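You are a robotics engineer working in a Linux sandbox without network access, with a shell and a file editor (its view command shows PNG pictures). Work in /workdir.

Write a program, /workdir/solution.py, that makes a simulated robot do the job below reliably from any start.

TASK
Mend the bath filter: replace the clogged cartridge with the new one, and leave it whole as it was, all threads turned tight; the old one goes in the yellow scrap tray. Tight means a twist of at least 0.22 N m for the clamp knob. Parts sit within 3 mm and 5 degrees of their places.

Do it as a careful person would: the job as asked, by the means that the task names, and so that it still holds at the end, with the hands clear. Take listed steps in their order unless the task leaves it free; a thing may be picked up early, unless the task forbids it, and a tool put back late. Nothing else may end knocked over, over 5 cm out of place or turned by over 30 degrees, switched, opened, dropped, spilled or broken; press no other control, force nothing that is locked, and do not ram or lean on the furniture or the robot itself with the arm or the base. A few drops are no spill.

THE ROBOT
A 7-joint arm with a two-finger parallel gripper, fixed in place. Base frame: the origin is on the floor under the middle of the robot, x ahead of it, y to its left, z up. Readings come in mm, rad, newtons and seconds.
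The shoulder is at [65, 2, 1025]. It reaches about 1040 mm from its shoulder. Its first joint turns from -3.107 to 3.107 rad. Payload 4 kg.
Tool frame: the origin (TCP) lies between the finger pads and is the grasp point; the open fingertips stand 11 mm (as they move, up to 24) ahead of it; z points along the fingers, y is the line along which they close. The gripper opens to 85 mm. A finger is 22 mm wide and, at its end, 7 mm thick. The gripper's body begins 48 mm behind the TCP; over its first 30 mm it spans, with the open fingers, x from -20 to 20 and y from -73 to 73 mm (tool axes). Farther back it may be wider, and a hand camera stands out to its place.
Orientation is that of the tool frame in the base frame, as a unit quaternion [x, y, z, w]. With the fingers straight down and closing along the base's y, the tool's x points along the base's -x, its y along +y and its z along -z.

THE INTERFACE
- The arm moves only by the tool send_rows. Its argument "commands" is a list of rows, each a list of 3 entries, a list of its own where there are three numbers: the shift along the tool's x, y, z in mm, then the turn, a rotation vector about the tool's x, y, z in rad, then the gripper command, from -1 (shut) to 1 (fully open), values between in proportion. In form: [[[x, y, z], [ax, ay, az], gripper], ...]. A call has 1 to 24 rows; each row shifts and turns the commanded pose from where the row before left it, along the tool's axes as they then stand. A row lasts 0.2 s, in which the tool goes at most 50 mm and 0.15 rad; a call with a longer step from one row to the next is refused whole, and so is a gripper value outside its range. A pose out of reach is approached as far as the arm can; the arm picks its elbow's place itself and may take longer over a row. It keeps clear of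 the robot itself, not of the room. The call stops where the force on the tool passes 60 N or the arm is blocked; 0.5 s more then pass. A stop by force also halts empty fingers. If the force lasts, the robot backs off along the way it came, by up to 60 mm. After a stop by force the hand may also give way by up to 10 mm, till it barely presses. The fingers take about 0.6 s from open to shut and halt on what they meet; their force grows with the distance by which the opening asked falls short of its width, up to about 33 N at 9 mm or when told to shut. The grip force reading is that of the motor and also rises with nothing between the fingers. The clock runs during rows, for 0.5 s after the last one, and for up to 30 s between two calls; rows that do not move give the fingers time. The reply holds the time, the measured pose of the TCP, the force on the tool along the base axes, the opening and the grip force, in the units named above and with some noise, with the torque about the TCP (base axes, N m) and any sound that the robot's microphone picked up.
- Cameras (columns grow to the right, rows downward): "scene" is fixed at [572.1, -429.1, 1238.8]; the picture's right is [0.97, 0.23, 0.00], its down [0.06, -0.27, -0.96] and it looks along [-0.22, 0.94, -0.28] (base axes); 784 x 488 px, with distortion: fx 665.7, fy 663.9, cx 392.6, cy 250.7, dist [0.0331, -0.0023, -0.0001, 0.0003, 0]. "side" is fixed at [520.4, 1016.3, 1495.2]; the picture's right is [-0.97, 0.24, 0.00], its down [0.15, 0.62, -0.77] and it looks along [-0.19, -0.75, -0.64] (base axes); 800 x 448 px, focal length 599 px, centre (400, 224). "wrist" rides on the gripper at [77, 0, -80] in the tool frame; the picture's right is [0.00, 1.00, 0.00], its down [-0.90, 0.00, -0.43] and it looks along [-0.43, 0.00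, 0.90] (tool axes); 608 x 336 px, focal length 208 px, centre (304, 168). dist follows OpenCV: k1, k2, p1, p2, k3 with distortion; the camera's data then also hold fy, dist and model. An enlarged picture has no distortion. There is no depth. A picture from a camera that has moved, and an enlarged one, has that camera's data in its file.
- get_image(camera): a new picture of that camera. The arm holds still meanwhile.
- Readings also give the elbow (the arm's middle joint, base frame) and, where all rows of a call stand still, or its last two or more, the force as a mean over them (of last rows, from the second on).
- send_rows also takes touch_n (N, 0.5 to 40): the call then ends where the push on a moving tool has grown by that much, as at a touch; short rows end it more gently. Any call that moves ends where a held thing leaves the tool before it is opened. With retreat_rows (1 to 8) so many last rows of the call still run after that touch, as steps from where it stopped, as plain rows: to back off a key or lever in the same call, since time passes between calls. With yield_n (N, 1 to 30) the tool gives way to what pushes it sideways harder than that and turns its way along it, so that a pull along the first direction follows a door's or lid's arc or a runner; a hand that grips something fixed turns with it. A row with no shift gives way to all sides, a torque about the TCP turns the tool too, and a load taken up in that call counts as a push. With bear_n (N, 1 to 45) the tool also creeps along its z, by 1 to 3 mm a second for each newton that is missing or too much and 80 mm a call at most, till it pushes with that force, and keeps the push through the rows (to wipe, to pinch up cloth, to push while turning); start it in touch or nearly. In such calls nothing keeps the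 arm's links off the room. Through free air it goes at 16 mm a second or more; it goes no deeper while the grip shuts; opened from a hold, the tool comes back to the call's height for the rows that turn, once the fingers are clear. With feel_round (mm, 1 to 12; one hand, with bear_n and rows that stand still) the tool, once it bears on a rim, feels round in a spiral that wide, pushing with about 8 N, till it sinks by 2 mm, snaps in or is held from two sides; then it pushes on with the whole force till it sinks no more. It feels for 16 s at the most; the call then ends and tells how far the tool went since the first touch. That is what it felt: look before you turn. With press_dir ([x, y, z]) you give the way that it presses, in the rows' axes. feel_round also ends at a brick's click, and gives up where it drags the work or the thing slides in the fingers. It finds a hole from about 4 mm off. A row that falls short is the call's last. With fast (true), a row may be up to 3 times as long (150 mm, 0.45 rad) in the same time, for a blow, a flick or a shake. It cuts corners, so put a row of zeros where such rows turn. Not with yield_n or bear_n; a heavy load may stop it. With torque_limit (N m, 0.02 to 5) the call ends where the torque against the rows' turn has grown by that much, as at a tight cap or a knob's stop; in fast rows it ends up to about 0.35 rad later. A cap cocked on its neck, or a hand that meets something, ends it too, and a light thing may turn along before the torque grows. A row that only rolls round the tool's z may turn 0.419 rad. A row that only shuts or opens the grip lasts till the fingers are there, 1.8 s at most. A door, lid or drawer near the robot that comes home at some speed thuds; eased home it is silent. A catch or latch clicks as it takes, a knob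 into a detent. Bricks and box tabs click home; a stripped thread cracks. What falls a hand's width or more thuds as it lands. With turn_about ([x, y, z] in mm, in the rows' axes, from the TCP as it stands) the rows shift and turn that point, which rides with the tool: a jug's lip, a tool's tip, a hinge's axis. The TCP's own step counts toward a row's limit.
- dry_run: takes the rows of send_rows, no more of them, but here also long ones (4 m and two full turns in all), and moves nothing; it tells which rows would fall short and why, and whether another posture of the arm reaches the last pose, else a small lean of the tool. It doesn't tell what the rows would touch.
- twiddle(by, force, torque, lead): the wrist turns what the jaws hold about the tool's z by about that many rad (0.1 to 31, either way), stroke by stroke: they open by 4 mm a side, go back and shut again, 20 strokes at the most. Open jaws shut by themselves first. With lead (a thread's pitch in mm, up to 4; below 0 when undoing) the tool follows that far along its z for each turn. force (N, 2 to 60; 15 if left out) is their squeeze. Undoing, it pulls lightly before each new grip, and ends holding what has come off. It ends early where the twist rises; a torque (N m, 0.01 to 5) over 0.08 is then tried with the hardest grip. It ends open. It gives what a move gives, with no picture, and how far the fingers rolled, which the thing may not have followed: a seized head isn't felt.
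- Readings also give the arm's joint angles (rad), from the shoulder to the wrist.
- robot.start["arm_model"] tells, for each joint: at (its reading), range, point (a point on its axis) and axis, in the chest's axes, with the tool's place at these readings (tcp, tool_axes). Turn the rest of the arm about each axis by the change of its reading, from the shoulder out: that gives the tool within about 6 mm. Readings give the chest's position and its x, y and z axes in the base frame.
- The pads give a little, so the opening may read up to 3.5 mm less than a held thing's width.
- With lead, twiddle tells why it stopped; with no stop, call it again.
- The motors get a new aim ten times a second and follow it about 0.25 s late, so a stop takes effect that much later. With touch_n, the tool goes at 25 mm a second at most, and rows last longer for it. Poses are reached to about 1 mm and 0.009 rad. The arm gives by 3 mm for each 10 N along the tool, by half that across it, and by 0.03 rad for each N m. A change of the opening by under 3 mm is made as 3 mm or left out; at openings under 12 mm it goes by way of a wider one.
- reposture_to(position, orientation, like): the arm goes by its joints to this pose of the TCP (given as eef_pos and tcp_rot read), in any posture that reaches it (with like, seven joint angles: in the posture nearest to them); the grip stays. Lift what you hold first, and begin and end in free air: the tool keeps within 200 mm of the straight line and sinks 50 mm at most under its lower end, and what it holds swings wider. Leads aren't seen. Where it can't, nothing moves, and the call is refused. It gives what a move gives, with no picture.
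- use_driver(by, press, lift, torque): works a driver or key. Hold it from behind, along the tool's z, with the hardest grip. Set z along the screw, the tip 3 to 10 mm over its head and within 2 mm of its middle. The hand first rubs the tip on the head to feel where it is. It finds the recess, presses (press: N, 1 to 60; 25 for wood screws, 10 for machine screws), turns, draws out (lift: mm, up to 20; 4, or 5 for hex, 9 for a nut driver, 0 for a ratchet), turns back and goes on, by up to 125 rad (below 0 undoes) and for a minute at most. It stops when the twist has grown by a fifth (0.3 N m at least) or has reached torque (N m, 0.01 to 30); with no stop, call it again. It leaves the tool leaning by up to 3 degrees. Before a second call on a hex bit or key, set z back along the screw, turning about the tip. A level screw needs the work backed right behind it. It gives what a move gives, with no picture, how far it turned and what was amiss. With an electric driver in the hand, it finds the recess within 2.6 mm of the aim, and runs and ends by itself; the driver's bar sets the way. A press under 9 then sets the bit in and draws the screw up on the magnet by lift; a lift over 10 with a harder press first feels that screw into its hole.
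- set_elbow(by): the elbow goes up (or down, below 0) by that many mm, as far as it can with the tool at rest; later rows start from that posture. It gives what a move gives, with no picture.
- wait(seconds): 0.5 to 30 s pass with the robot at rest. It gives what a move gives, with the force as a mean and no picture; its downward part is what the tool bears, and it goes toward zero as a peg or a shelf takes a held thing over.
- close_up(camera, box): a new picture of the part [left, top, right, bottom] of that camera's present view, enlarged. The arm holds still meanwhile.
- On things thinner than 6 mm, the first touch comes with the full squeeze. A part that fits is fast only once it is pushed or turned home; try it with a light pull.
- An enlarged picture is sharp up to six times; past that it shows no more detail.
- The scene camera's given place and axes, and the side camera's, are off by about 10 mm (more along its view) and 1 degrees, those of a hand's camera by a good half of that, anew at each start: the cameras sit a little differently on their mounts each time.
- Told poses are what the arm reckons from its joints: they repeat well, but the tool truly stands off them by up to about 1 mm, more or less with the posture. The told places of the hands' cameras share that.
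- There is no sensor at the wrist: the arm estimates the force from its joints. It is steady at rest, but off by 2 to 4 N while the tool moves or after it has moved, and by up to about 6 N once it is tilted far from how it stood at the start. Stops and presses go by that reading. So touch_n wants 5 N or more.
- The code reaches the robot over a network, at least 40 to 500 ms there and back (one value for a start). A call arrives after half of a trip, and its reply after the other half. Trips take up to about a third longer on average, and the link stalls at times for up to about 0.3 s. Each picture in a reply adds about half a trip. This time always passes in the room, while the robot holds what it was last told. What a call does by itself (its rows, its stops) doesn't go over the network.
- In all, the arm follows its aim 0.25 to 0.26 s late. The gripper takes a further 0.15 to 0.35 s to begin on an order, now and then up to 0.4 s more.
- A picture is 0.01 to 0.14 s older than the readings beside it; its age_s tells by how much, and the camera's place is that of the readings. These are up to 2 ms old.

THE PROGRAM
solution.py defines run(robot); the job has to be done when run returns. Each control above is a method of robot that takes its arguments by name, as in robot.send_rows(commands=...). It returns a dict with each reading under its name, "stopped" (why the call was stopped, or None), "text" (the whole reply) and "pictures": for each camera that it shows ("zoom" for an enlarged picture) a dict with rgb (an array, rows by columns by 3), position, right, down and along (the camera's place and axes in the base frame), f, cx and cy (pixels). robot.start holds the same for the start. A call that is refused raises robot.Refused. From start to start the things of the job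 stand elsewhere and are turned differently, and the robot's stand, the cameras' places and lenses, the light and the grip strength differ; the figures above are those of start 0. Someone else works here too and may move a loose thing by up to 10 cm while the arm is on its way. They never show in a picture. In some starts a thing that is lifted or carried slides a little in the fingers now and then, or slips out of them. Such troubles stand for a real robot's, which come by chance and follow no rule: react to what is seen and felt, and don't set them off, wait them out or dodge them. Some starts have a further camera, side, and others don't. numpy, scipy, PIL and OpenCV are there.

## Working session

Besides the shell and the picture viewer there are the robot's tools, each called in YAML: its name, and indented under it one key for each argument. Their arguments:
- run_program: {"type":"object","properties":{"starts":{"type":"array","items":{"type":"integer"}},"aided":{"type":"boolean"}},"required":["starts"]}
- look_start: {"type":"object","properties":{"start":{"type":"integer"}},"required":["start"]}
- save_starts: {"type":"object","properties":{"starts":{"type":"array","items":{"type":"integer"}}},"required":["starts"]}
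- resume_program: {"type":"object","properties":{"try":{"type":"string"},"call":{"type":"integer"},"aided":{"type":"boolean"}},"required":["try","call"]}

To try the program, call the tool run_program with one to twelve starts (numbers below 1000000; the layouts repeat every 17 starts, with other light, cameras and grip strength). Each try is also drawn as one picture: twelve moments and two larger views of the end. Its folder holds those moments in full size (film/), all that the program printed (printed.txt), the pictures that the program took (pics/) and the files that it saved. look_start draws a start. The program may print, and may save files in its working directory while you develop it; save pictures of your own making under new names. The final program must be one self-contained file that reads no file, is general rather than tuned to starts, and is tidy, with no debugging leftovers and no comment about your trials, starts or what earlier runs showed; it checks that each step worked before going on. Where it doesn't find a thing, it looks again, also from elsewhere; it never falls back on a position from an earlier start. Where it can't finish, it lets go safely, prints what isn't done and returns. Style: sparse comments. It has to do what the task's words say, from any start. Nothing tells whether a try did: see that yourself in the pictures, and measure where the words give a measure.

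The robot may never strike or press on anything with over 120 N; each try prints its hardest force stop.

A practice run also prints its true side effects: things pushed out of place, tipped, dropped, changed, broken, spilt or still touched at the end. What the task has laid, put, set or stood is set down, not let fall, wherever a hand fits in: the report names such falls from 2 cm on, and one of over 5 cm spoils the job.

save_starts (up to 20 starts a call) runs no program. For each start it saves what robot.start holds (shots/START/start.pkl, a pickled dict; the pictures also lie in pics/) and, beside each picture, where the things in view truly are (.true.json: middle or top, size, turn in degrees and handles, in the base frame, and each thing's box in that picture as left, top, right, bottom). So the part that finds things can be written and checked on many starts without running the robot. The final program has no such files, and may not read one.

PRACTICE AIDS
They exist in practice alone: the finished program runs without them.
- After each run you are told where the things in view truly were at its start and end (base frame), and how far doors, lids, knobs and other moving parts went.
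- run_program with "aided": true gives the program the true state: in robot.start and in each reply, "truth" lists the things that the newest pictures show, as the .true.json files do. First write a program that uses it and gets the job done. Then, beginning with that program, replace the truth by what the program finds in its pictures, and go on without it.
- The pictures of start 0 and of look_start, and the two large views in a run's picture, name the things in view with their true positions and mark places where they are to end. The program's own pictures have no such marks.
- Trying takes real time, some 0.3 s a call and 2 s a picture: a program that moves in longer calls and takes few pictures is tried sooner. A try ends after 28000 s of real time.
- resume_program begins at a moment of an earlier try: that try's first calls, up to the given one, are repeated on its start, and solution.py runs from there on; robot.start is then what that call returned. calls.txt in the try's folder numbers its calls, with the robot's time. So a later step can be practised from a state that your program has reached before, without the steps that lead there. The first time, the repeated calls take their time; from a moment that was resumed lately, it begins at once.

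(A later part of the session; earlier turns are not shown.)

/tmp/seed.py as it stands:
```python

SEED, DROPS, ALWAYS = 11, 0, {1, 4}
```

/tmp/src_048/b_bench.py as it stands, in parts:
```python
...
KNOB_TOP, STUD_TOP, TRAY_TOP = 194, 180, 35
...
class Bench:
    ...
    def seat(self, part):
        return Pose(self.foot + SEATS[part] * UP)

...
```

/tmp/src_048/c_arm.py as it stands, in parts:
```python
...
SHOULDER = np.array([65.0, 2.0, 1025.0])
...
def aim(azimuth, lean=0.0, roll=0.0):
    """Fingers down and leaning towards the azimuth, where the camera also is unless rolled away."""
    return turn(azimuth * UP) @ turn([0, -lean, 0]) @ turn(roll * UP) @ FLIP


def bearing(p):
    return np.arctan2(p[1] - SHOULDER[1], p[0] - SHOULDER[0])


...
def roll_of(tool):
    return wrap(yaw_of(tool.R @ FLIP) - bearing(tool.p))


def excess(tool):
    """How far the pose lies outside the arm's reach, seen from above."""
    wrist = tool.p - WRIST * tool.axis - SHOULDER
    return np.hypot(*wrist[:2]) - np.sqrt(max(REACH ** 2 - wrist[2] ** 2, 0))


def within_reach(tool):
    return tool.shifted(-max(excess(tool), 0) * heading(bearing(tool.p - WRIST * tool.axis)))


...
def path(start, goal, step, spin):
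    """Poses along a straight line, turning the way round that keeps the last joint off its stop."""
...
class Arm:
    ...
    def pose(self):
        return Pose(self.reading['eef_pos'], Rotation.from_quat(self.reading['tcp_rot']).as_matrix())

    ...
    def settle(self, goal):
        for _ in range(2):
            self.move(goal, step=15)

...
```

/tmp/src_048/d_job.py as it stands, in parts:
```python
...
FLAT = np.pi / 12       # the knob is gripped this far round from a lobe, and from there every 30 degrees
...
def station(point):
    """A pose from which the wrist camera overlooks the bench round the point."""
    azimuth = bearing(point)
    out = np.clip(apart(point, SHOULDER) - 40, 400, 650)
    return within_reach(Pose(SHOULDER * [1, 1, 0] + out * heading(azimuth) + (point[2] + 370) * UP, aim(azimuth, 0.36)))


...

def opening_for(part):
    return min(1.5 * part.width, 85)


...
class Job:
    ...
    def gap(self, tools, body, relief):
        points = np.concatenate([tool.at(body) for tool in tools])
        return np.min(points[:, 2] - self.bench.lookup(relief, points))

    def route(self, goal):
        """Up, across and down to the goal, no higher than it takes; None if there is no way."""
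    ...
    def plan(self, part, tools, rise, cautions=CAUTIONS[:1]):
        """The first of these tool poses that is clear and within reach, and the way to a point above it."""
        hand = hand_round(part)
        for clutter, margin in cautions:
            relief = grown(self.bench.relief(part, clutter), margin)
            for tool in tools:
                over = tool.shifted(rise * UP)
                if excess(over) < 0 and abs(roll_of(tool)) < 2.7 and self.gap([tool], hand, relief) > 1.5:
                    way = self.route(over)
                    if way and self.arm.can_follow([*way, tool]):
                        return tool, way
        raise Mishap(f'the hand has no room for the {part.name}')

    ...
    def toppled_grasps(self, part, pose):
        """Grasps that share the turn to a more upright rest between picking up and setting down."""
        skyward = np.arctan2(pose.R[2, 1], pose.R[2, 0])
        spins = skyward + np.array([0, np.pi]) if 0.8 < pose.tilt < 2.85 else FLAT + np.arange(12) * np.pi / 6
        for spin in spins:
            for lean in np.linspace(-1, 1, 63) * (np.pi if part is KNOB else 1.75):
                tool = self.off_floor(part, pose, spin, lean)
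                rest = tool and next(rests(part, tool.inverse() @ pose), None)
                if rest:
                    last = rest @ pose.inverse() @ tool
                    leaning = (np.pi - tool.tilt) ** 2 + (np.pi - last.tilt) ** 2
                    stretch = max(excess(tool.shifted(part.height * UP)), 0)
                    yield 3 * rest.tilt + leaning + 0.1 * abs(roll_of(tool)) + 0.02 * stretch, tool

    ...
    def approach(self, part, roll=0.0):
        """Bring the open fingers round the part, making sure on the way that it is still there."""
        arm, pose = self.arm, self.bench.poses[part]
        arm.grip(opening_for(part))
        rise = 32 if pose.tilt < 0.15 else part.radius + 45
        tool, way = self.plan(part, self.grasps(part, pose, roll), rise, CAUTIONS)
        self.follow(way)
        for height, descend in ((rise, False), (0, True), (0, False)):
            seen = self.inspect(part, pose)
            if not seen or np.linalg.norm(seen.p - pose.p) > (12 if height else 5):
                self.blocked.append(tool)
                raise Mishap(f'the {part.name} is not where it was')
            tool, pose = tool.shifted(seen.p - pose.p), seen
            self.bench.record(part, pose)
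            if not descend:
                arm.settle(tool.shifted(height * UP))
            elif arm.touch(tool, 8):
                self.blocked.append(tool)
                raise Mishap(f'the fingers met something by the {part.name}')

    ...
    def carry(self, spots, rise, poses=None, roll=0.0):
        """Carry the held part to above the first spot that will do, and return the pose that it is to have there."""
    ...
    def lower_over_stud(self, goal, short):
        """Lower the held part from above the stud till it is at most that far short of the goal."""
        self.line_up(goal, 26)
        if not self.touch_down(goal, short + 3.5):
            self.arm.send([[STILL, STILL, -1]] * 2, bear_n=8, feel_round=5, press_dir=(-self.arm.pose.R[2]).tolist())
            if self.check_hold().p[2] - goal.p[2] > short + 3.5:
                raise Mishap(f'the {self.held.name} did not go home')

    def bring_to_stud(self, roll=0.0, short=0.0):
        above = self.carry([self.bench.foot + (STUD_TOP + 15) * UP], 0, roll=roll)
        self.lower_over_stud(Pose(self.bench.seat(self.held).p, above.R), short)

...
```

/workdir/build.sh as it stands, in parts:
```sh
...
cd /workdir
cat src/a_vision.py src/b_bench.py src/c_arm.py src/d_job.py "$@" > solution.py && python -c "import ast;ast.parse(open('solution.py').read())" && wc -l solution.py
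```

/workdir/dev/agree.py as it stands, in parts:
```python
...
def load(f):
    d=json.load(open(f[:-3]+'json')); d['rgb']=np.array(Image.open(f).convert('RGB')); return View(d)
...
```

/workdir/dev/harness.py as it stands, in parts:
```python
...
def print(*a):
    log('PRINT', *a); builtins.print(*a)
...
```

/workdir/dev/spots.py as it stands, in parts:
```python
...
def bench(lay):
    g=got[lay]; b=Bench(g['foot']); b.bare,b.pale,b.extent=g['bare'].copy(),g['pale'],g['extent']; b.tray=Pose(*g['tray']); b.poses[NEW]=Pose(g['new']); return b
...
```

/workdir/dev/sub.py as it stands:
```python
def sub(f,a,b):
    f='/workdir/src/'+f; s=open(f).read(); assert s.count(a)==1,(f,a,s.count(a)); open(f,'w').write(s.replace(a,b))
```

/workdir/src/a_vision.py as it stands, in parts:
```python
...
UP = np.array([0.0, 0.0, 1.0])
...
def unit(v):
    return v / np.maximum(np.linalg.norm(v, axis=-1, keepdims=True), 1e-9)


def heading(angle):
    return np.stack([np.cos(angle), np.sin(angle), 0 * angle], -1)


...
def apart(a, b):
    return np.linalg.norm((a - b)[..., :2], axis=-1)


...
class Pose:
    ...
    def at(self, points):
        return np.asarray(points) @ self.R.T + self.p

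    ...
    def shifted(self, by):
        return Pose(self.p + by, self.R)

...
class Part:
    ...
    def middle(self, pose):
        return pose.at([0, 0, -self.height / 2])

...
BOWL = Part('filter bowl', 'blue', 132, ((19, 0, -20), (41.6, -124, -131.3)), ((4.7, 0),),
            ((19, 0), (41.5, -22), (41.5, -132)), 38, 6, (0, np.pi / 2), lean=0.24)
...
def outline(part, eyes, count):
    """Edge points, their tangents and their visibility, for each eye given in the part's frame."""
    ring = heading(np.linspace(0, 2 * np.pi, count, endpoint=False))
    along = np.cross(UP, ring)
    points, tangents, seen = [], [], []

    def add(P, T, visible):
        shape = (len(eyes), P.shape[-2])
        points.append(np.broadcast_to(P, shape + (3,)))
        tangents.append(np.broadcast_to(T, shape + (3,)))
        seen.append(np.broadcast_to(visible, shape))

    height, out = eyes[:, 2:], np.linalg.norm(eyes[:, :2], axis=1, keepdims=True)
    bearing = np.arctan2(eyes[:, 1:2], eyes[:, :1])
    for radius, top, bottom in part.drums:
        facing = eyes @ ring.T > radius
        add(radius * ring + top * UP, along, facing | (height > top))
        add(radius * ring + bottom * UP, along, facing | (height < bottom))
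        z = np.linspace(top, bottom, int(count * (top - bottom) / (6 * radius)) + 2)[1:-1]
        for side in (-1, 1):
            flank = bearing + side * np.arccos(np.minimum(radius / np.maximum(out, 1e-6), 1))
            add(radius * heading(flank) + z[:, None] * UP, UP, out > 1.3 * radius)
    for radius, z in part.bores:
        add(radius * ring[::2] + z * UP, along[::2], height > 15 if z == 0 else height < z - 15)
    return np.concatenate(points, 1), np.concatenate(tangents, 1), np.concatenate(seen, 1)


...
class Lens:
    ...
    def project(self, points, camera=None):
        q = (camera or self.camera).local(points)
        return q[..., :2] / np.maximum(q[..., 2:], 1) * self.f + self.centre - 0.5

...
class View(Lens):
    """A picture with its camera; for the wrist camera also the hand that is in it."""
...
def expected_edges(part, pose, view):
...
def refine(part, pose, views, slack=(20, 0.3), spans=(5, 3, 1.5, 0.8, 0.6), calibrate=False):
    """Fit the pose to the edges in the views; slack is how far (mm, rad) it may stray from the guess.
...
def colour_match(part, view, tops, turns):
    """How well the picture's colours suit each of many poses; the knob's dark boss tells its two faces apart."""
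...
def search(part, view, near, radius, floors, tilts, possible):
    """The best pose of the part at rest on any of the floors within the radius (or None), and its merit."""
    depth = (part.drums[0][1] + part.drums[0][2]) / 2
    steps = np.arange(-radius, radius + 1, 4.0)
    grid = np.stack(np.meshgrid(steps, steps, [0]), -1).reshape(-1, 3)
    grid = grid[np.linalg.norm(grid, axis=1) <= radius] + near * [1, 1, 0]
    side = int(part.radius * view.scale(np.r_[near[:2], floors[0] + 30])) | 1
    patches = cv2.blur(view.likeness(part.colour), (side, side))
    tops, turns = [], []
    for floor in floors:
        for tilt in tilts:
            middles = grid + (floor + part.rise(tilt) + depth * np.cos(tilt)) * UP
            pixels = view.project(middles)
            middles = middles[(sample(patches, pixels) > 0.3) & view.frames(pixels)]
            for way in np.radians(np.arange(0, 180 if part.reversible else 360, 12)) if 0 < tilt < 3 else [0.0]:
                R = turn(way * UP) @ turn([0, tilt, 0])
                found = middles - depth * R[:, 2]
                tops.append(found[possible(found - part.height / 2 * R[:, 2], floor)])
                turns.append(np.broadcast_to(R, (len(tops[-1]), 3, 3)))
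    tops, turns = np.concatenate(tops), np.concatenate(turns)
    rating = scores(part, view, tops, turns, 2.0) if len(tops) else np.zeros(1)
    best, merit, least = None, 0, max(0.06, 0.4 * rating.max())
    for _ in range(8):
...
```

```bash
cd /workdir; cat > /tmp/t.py <<'EOF'
import sys,glob,pickle,time,numpy as np
exec(open('src/a_vision.py').read()+open('src/b_bench.py').read())
ims=[]
_v=verified
def verified(*a):
    out=_v(*a); print('   ',np.round(BOWL.middle(out[0])-t['centre']),np.round(out[0].axis,1),round(out[1],2)); return out
for f,i in (('049_start1412',4),('049_start1427',1),('049_start1425',1),('049_start1413',1)):
    s=pickle.load(open(f'runs/{f}/searches.pkl','rb'))[i]; t=s['truth']
    v=View(s['view'],np.zeros(6),1.0,Pose(*s['hand']),s['opening'])
    near,radius,floors,tilts=s['args']; print(f)
    out,m=search(BOWL,v,near,radius,floors,BOWL.rests,lambda p,fl:np.ones(len(p),bool) if fl<floors[0]+5 else np.zeros(len(p),bool))
    im=s['view']['rgb'].copy()
    P,_=expected_edges(BOWL,out,v)
    for p in v.project(out.at(P)): cv2.circle(im,tuple(np.int32(p)),1,(255,0,0),-1)
    ims.append(im)
cv2.imwrite('/tmp/m.png',np.vstack([np.hstack(ims[:2]),np.hstack(ims[2:])])[...,::-1])
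EOF
python /tmp/t.py
```

```text
049_start1412
    [-2. -2.  3.] [ 0.9  0.4 -0. ] 0.0
    [104.  44.   2.] [-0.9 -0.4 -0.1] 0.58
    [-3.  5.  3.] [0.9 0.4 0. ] 0.0
049_start1427
    [-0.  1. -6.] [ 0.4 -0.9 -0. ] 0.0
    [  45. -102.   -3.] [-0.4  0.9  0. ] 0.54
049_start1425
    [-0.  1. -6.] [ 0.9 -0.4  0. ] 0.34
    [ -7. -19.   1.] [-0.9  0.4 -0. ] 0.0
    [10. 26.  1.] [-1.   0.2 -0.1] 0.0
    [ 4. 17.  3.] [-1.   0.3 -0. ] 0.0
    [-103.   72.   -3.] [ 0.9 -0.5  0. ] 0.0
    [-109.   64.   -3.] [ 0.9 -0.5 -0. ] 0.0
049_start1413
    [ 1. -1. -2.] [ 0.6 -0.8 -0. ] 0.36
    [20. 11. -1.] [-0.6  0.8 -0.1] 0.0
    [-3. -8. -2.] [-0.6  0.8 -0.1] 0.0
    [-82.  84. -19.] [ 0.6 -0.8  0.1] 0.33
    [-67.  96. -11.] [ 0.6 -0.8  0.1] 0.0
    [-20. -22.  -4.] [-0.5  0.8 -0.1] 0.0
    [18.  3.  2.] [ 0.3 -0.9 -0. ] 0.0
    [ 7.  0. -1.] [-0.6  0.8 -0.1] 0.0
```

View /tmp/m.png

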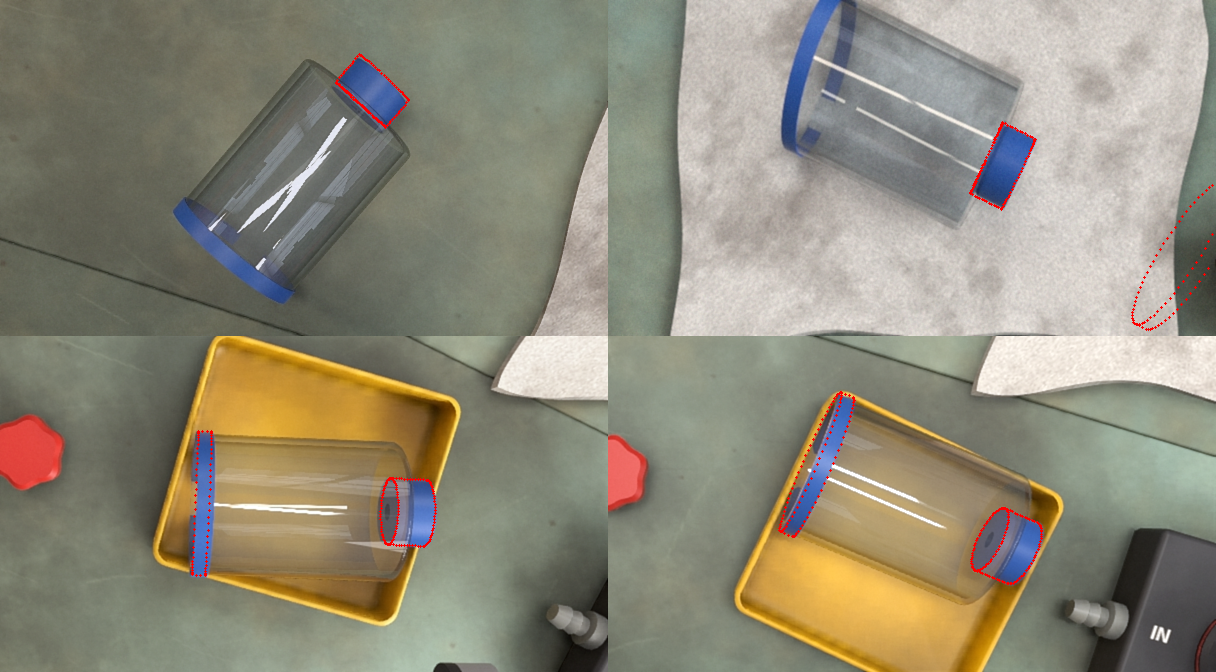

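```bash
cd /workdir; cat > /tmp/t.py <<'EOF'
import sys,glob,pickle,time,numpy as np
exec(open('src/a_vision.py').read()+open('src/b_bench.py').read())
ims=[]
_v=verified
def verified(part,pose,view,slack,span):
    out=_v(part,pose,view,slack,span)
    p,share,_=refine(part,pose,[view],slack,(span,3,1.5,.8,.6))
    if np.linalg.norm(BOWL.middle(p)-t['centre'])<12 and not got:
        got.append(p)
        print('   ',np.round(BOWL.middle(pose)-t['centre']),np.round(BOWL.middle(out[0])-t['centre']),np.round(out[0].axis,1),round(share,2),colour_match(part,view,p.p[None],p.R[None]))
    return out
for f,i in (('049_start1412',4),('049_start1427',1),('049_start1412',1),('049_start1416',1)):
    s=pickle.load(open(f'runs/{f}/searches.pkl','rb'))[i]; t=s['truth']; got=[]
    v=View(s['view'],np.zeros(6),1.0,Pose(*s['hand']),s['opening'])
    near,radius,floors,tilts=s['args']; print(f)
    out,m=search(BOWL,v,near,radius,floors,BOWL.rests,lambda p,fl:np.ones(len(p),bool) if fl<floors[0]+5 else np.zeros(len(p),bool))
    out=got[0]
    im=cv2.resize(s['view']['rgb'],None,fx=1.3,fy=1.3)
    P,_=expected_edges(BOWL,out,v)
    for p in v.project(out.at(P)): cv2.circle(im,tuple(np.int32((p+.5)*1.3)),1,(255,0,0),-1)
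    ims.append(im)
cv2.imwrite('/tmp/m.png',np.vstack([np.hstack(ims[:2]),np.hstack(ims[2:])])[...,::-1])
EOF
python /tmp/t.py
```

```text
049_start1412
    [ 0. -5.  2.] [-2. -2.  3.] [ 0.9  0.4 -0. ] 0.42 [0.89981357]
049_start1427
    [-2.  0. -4.] [-0.  1. -6.] [ 0.4 -0.9 -0. ] 0.49 [1.]
049_start1412
    [-3. -2.  2.] [-5. -2.  6.] [ 0.9  0.4 -0. ] 0.62 [0.87277015]
049_start1416
    [4. 1. 1.] [3. 0. 1.] [ 0.8 -0.5  0. ] 0.51 [0.99957315]
```

View /tmp/m.png

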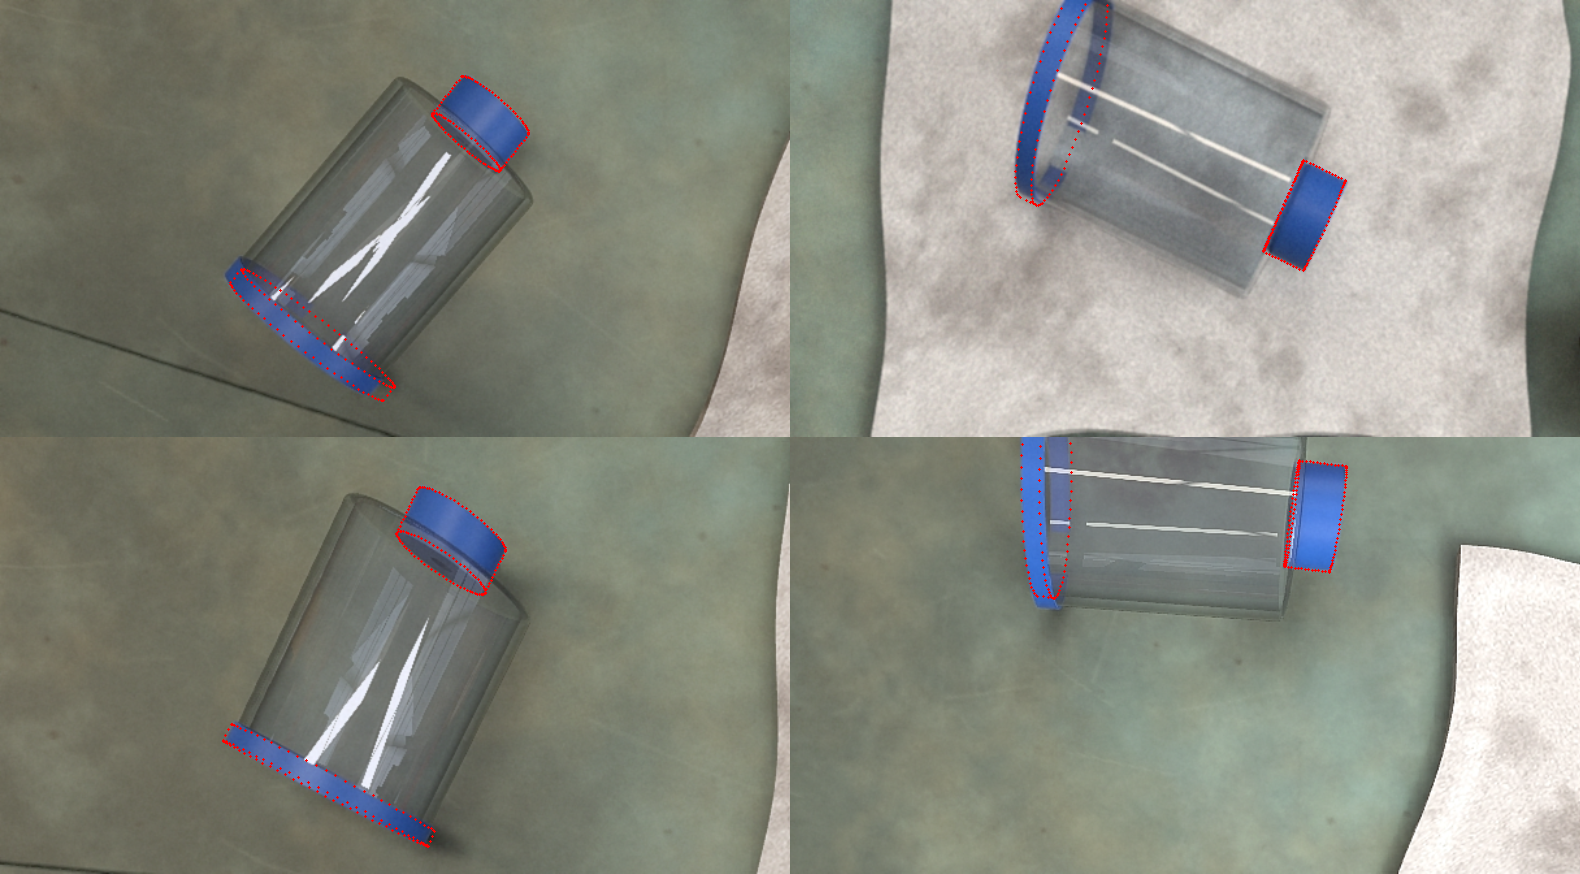

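```bash
cd /workdir; python - <<'EOF'
import sys; sys.path.insert(0,'dev')
from sub import sub
sub('a_vision.py', """    tops, turns = [], []
    for floor in floors:""", """    ways = np.radians(np.arange(0, 180 if part.reversible else 360, 4 if part is BOWL else 12))
    tops, turns = [], []
    for floor in floors:""")
sub('a_vision.py', """for way in np.radians(np.arange(0, 180 if part.reversible else 360, 12)) if 0 < tilt < 3 else [0.0]:""", """for way in ways if 0 < tilt < 3 else [0.0]:""")
EOF
time python dev/srch3.py src bowl 'runs/049*/searches.pkl' > /tmp/s_new2.txt; cat /tmp/s_new2.txt
```

```text
049_start1411  0 f208 filter  [446.0, 1053.0, 800.0] 90 -> None 0.00
049_start1411  1 f208 filter  [446.0, 1053.0, 800.0] 90 -> None 0.00
049_start1412  0 f208 filter  [355.0, 681.0, 800.0] 90 -> ([-5.0, 2.0, -1.0], 90, [0.9, 0.4, -0.0]) 0.69
049_start1412  1 f740 filter  [355.0, 681.0, 800.0] 90 -> ([-6.0, 1.0, 2.0], 92, [0.9, 0.4, -0.0]) 0.55
049_start1412  3 f208 filter  [355.0, 681.0, 800.0] 90 -> ([-2.0, 0.0, 1.0], 91, [0.9, 0.4, -0.0]) 0.60
049_start1412  4 f749 filter  [355.0, 681.0, 800.0] 90 -> ([-2.0, 1.0, -3.0], 91, [0.9, 0.4, -0.0]) 0.49
049_start1413  0 f208 filter  [467.0, 520.0, 804.0] 90 -> ([3.0, -1.0, -10.0], 87, [0.6, -0.8, 0.1]) 0.50
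049_start1413  1 f749 filter  [467.0, 520.0, 804.0] 90 -> ([4.0, -2.0, -11.0], 86, [0.6, -0.8, 0.1]) 0.39
049_start1413  3 f208 filter  [467.0, 520.0, 804.0] 90 -> ([1.0, -2.0, -2.0], 89, [0.6, -0.8, 0.0]) 0.66
049_start1413  4 f737 filter  [467.0, 520.0, 804.0] 90 -> ([1.0, -1.0, -0.0], 89, [0.6, -0.8, 0.0]) 0.61
049_start1413 15 f208 filter  [261.0, 773.0, 800.0] 90 -> ([1.0, 1.0, -8.0], 89, [-0.0, 1.0, 0.0]) 0.70
049_start1413 16 f737 filter  [261.0, 773.0, 800.0] 90 -> ([1.0, -1.0, -1.0], 92, [-0.0, 1.0, -0.0]) 0.69
049_start1413 17 f208 filter  [261.0, 773.0, 800.0] 90 -> ([1.0, 0.0, -7.0], 89, [-0.0, 1.0, 0.0]) 0.78
049_start1413 18 f736 filter  [261.0, 773.0, 800.0] 90 -> ([1.0, -1.0, -2.0], 92, [-0.0, 1.0, -0.0]) 0.70
049_start1415  0 f208 filter  [535.0, 706.0, 802.0] 92 -> ([5.0, -1.0, -8.0], 91, [-0.8, 0.6, -0.0]) 0.78
049_start1415  1 f728 filter  [535.0, 706.0, 802.0] 92 -> ([5.0, -2.0, -5.0], 93, [-0.8, 0.6, -0.1]) 0.65
049_start1415  2 f208 filter  [535.0, 706.0, 802.0] 92 -> ([3.0, -3.0, -5.0], 91, [-0.8, 0.6, -0.0]) 0.86
049_start1415  3 f737 filter  [535.0, 706.0, 802.0] 92 -> ([4.0, -3.0, -5.0], 91, [-0.8, 0.6, -0.0]) 0.64
049_start1416  0 f208 filter  [487.0, 865.0, 800.0] 90 -> ([3.0, -2.0, 0.0], 89, [0.9, -0.5, 0.0]) 0.48
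049_start1416  1 f721 filter  [487.0, 865.0, 800.0] 90 -> ([3.0, -2.0, 0.0], 88, [0.9, -0.5, 0.0]) 0.36
049_start1416  3 f208 filter  [487.0, 865.0, 800.0] 90 -> ([3.0, -2.0, -1.0], 89, [0.9, -0.5, 0.0]) 0.53
049_start1416  4 f711 filter  [487.0, 865.0, 800.0] 90 -> ([2.0, -2.0, -0.0], 89, [0.9, -0.5, 0.0]) 0.45
049_start1417  0 f208 filter  [309.0, 737.0, 800.0] 90 -> ([-1.0, -0.0, -0.0], 91, [-0.0, 1.0, -0.0]) 0.86
049_start1417  1 f736 filter  [309.0, 737.0, 800.0] 90 -> ([-2.0, -1.0, 0.0], 90, [-0.0, 1.0, 0.0]) 0.68
049_start1417  2 f208 filter  [309.0, 737.0, 800.0] 90 -> ([-1.0, -0.0, -1.0], 90, [-0.0, 1.0, -0.0]) 0.96
049_start1417  3 f744 filter  [309.0, 737.0, 800.0] 90 -> ([-2.0, -0.0, -1.0], 90, [-0.0, 1.0, 0.0]) 0.70
049_start1418  0 f208 filter  [169.0, 737.0, 800.0] 90 -> ([4.0, 1.0, 3.0], 90, [0.9, -0.4, 0.0]) 0.76
049_start1418  1 f744 filter  [169.0, 737.0, 800.0] 90 -> ([3.0, 1.0, 2.0], 90, [0.9, -0.4, -0.0]) 0.76
049_start1418  2 f208 filter  [169.0, 737.0, 800.0] 90 -> ([1.0, -2.0, -0.0], 90, [0.9, -0.4, 0.0]) 0.82
049_start1418  3 f745 filter  [169.0, 737.0, 800.0] 90 -> ([1.0, -2.0, 0.0], 89, [0.9, -0.4, 0.0]) 0.67
049_start1420  0 f208 filter  [172.0, 895.0, 801.0] 91 -> ([1.0, 2.0, -3.0], 91, [0.3, -1.0, -0.0]) 0.61
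049_start1420  1 f704 filter  [172.0, 895.0, 801.0] 91 -> ([2.0, 2.0, -2.0], 91, [0.3, -1.0, -0.0]) 0.55
049_start1420  2 f208 filter  [399.0, 564.0, 826.0] 0 -> ([-3.0, 1.0, 0.0], 2, [0.0, -0.0, 1.0]) 0.76
049_start1420  3 f684 filter  [399.0, 564.0, 826.0] 0 -> ([-1.0, -0.0, 0.0], 0, [0.0, 0.0, 1.0]) 0.84
049_start1420  4 f208 filter  [327.0, 584.0, 826.0] 0 -> ([-3.0, 1.0, -1.0], 2, [0.0, -0.0, 1.0]) 0.70
049_start1420  5 f686 filter  [327.0, 584.0, 826.0] 0 -> ([-2.0, 2.0, -0.0], 2, [0.0, -0.0, 1.0]) 0.69
049_start1423  0 f208 filter  [694.0, 487.0, 804.0] 90 -> ([5.0, -4.0, -5.0], 89, [0.5, -0.9, 0.0]) 0.78
049_start1423  1 f728 filter  [694.0, 487.0, 804.0] 90 -> ([3.0, -4.0, -0.0], 91, [0.5, -0.9, -0.0]) 0.70
049_start1423  2 f208 filter  [694.0, 487.0, 804.0] 90 -> ([3.0, -2.0, -4.0], 90, [0.5, -0.9, 0.0]) 0.85
049_start1423  3 f736 filter  [694.0, 487.0, 804.0] 90 -> ([2.0, -3.0, -0.0], 89, [0.5, -0.9, 0.0]) 0.66
049_start1425  0 f208 filter  [366.0, 570.0, 804.0] 90 -> ([-1.0, 1.0, -4.0], 89, [0.9, -0.4, 0.0]) 0.48
049_start1425  1 f744 filter  [366.0, 570.0, 804.0] 90 -> ([-0.0, 1.0, -6.0], 87, [0.9, -0.4, 0.0]) 0.34
049_start1425  3 f208 filter  [366.0, 570.0, 804.0] 90 -> ([-2.0, 0.0, -1.0], 90, [0.9, -0.4, -0.0]) 0.68
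049_start1425  4 f740 filter  [366.0, 570.0, 804.0] 90 -> ([-2.0, 0.0, -3.0], 91, [0.9, -0.4, -0.0]) 0.68
049_start1425  6 f208 filter  [299.0, 697.0, 826.0] 0 -> ([-4.0, 0.0, -1.0], 2, [0.0, 0.0, 1.0]) 0.85
049_start1425  7 f693 filter  [299.0, 697.0, 826.0] 0 -> ([-2.0, 1.0, 0.0], 1, [0.0, -0.0, 1.0]) 0.75
049_start1427  0 f208 filter  [566.0, 528.0, 804.0] 90 -> ([2.0, 1.0, -8.0], 90, [0.4, -0.9, -0.0]) 0.66
049_start1427  1 f707 filter  [566.0, 528.0, 804.0] 90 -> ([47.0, -102.0, -4.0], 91, [-0.4, 0.9, -0.0]) 0.41
049_start1427  3 f208 filter  [568.0, 531.0, 804.0] 90 -> ([-1.0, -1.0, -7.0], 90, [0.4, -0.9, -0.0]) 0.79
049_start1427  4 f736 filter  [568.0, 531.0, 804.0] 90 -> ([-1.0, -1.0, -3.0], 89, [0.4, -0.9, 0.0]) 0.64
049_start1427  6 f208 filter  [570.0, 534.0, 804.0] 90 -> ([-1.0, -0.0, -7.0], 90, [0.4, -0.9, -0.0]) 0.78
049_start1427  7 f737 filter  [570.0, 534.0, 804.0] 90 -> ([-1.0, -1.0, -3.0], 89, [0.4, -0.9, 0.0]) 0.65
real	0m18.253s
user	0m30.752s
sys	0m2.387s
```

```bash
cd /workdir; python - <<'EOF'
import sys; sys.path.insert(0,'dev')
from sub import sub
sub('a_vision.py', "facing | (height > top))", "facing | (height > 0))")
sub('a_vision.py', "facing | (height < bottom))", "facing | (height < -part.height))")
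EOF
time python dev/srch3.py src bowl 'runs/049*/searches.pkl' > /tmp/s_new3.txt; cat /tmp/s_new3.txt | grep -v f208
```

```text
049_start1412  1 f740 filter  [355.0, 681.0, 800.0] 90 -> ([-5.0, 3.0, -2.0], 90, [0.9, 0.4, -0.0]) 0.57
049_start1412  4 f749 filter  [355.0, 681.0, 800.0] 90 -> ([-3.0, 0.0, 1.0], 93, [0.9, 0.4, -0.0]) 0.50
049_start1413  1 f749 filter  [467.0, 520.0, 804.0] 90 -> ([4.0, -2.0, -10.0], 86, [0.6, -0.8, 0.1]) 0.44
049_start1413  4 f737 filter  [467.0, 520.0, 804.0] 90 -> ([1.0, -1.0, -0.0], 89, [0.6, -0.8, 0.0]) 0.61
049_start1413 16 f737 filter  [261.0, 773.0, 800.0] 90 -> ([1.0, -1.0, -1.0], 92, [-0.0, 1.0, -0.0]) 0.69
049_start1413 18 f736 filter  [261.0, 773.0, 800.0] 90 -> ([1.0, -1.0, -2.0], 92, [-0.0, 1.0, -0.0]) 0.70
049_start1415  1 f728 filter  [535.0, 706.0, 802.0] 92 -> ([5.0, -2.0, -5.0], 93, [-0.8, 0.6, -0.1]) 0.65
049_start1415  3 f737 filter  [535.0, 706.0, 802.0] 92 -> ([3.0, -4.0, -3.0], 91, [-0.8, 0.6, -0.0]) 0.54
049_start1416  1 f721 filter  [487.0, 865.0, 800.0] 90 -> ([2.0, -2.0, 1.0], 89, [0.9, -0.5, 0.0]) 0.46
049_start1416  4 f711 filter  [487.0, 865.0, 800.0] 90 -> ([2.0, -2.0, 1.0], 90, [0.9, -0.5, -0.0]) 0.41
049_start1417  1 f736 filter  [309.0, 737.0, 800.0] 90 -> ([-2.0, -1.0, 0.0], 90, [-0.0, 1.0, 0.0]) 0.68
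049_start1417  3 f744 filter  [309.0, 737.0, 800.0] 90 -> ([-2.0, -0.0, -1.0], 90, [-0.0, 1.0, 0.0]) 0.70
049_start1418  1 f744 filter  [169.0, 737.0, 800.0] 90 -> ([3.0, 1.0, 2.0], 90, [0.9, -0.4, -0.0]) 0.76
049_start1418  3 f745 filter  [169.0, 737.0, 800.0] 90 -> ([1.0, -2.0, 0.0], 89, [0.9, -0.4, 0.0]) 0.67
049_start1420  1 f704 filter  [172.0, 895.0, 801.0] 91 -> ([2.0, 2.0, -2.0], 91, [0.3, -1.0, -0.0]) 0.55
049_start1420  3 f684 filter  [399.0, 564.0, 826.0] 0 -> ([-1.0, -0.0, 0.0], 0, [0.0, 0.0, 1.0]) 0.84
049_start1420  5 f686 filter  [327.0, 584.0, 826.0] 0 -> ([-2.0, 2.0, -0.0], 2, [0.0, -0.0, 1.0]) 0.69
049_start1423  1 f728 filter  [694.0, 487.0, 804.0] 90 -> ([3.0, -4.0, -0.0], 91, [0.5, -0.9, -0.0]) 0.70
049_start1423  3 f736 filter  [694.0, 487.0, 804.0] 90 -> ([2.0, -2.0, -0.0], 89, [0.5, -0.9, 0.0]) 0.61
049_start1425  1 f744 filter  [366.0, 570.0, 804.0] 90 -> ([-0.0, 1.0, -6.0], 87, [0.9, -0.4, 0.0]) 0.34
049_start1425  4 f740 filter  [366.0, 570.0, 804.0] 90 -> ([-2.0, 0.0, -3.0], 91, [0.9, -0.4, -0.0]) 0.68
049_start1425  7 f693 filter  [299.0, 697.0, 826.0] 0 -> ([-2.0, 1.0, 0.0], 1, [0.0, -0.0, 1.0]) 0.75
049_start1427  1 f707 filter  [566.0, 528.0, 804.0] 90 -> ([-0.0, 0.0, -4.0], 91, [0.4, -0.9, -0.0]) 0.64
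049_start1427  4 f736 filter  [568.0, 531.0, 804.0] 90 -> ([-1.0, -0.0, -3.0], 90, [0.4, -0.9, 0.0]) 0.67
049_start1427  7 f737 filter  [570.0, 534.0, 804.0] 90 -> ([-1.0, -0.0, -3.0], 90, [0.4, -0.9, 0.0]) 0.61
real	0m18.205s
user	0m30.894s
sys	0m2.471s
```

```bash
cd /workdir; ls runs/*/searches.pkl | wc -l; (time python dev/srch3.py /tmp/src_048 c 'runs/0[34]*/searches.pkl' > /tmp/c_old.txt) 2>&1 | grep real; python dev/srch3.py src c 'runs/0[34]*/searches.pkl' > /tmp/c_new.txt; wc -l /tmp/c_old.txt; python - <<'EOF'
import re,numpy as np
def parse(l):
    m=re.search(r'-> \(\[(.*?)\], (\d+).*\) ([\d.]+)$',l)
    return (np.array(eval(m[1])),int(m[2]),float(m[3])) if m else None
for a,b in zip(open('/tmp/c_old.txt'),open('/tmp/c_new.txt')):
    A,B=parse(a),parse(b)
    if (A is None)!=(B is None) or (A and (np.linalg.norm(A[0]-B[0])>4 or abs(A[1]-B[1])>10 or abs(A[2]-B[2])>.1)): print(a.strip()); print('    ',b.strip().split('->')[1])
EOF
```

```text
71
real	1m9.304s
177 /tmp/c_old.txt
039_start1/se  3 f1250 clamp k [1136.0, 329.0, 21.0] 90 -> ([-251.0, -71.0, 759.0], 88, [-0.8, 0.6, 0.0]) 0.43
      ([-262.0, -81.0, 760.0], 88, [-0.7, 0.7, 0.0]) 0.36
```

```bash
cd /workdir; python - <<'EOF'
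import sys; sys.path.insert(0,'dev')
from sub import sub
sub('d_job.py', """    azimuth = bearing(point)
    out = np.clip(apart(point, SHOULDER) - 40, 400, 650)
    return within_reach(Pose(SHOULDER * [1, 1, 0] + out * heading(azimuth) + (point[2] + 370) * UP, aim(azimuth, 0.36)))
""", """    azimuth, distance = bearing(point), apart(point, SHOULDER)
    out, lean = np.clip(distance - 40, 400, 650), np.interp(distance, [750, 1000], [0.36, 0.7])
    return within_reach(Pose(SHOULDER * [1, 1, 0] + out * heading(azimuth) + (point[2] + 370) * UP, aim(azimuth, lean)))
""")
sub('d_job.py', """def opening_for(part):""", """def above(tool, height):
    \"\"\"The tool drawn up out of a grasp, square to the line along which it closes.\"\"\"
    closing = tool.R[:, 1]
    return tool.shifted(height * unit(UP - closing[2] * closing))


def opening_for(part):""")
sub('d_job.py', """                over = tool.shifted(rise * UP)
                if excess(over) < 0 and abs(roll_of(tool)) < 2.7 and self.gap([tool], hand, relief) > 1.5:
                    way = self.route(over)
""", """                over = above(tool, rise)
                reachable = max(excess(tool), excess(over)) < 0 and abs(roll_of(tool)) < 2.7
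                if reachable and self.gap([tool], hand, relief) > 1.5:
                    way = self.route(over)
""")
sub('d_job.py', """        spins = skyward + np.array([0, np.pi]) if 0.8 < pose.tilt < 2.85 else FLAT + np.arange(12) * np.pi / 6
        for spin in spins:
""", """        slants = np.r_[np.linspace(-0.9, 0.9, 7), np.linspace(-0.9, 0.9, 7) + np.pi]
        for spin in skyward + slants if 0.8 < pose.tilt < 2.85 else FLAT + np.arange(12) * np.pi / 6:
""")
sub('d_job.py', """leaning = (np.pi - tool.tilt) ** 2 + (np.pi - last.tilt) ** 2
""", """leaning = (np.pi - tool.tilt) ** 2 + (np.pi - last.tilt) ** 2 + 2 * abs(tool.R[2, 1])
""")
sub('d_job.py', "arm.settle(tool.shifted(height * UP))", "arm.settle(above(tool, height))")
sub('d_job.py', """        above = self.carry([self.bench.foot + (STUD_TOP + 15) * UP], 0, roll=roll)
        self.lower_over_stud(Pose(self.bench.seat(self.held).p, above.R), short)""", """        over = self.carry([self.bench.foot + (STUD_TOP + 15) * UP], 0, roll=roll)
        self.lower_over_stud(Pose(self.bench.seat(self.held).p, over.R), short)""")
EOF
./build.sh dev/harness.py dev/drops.py /tmp/seed.py; awk 'length>120' src/*.py
```

```text
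1490 solution.py
```

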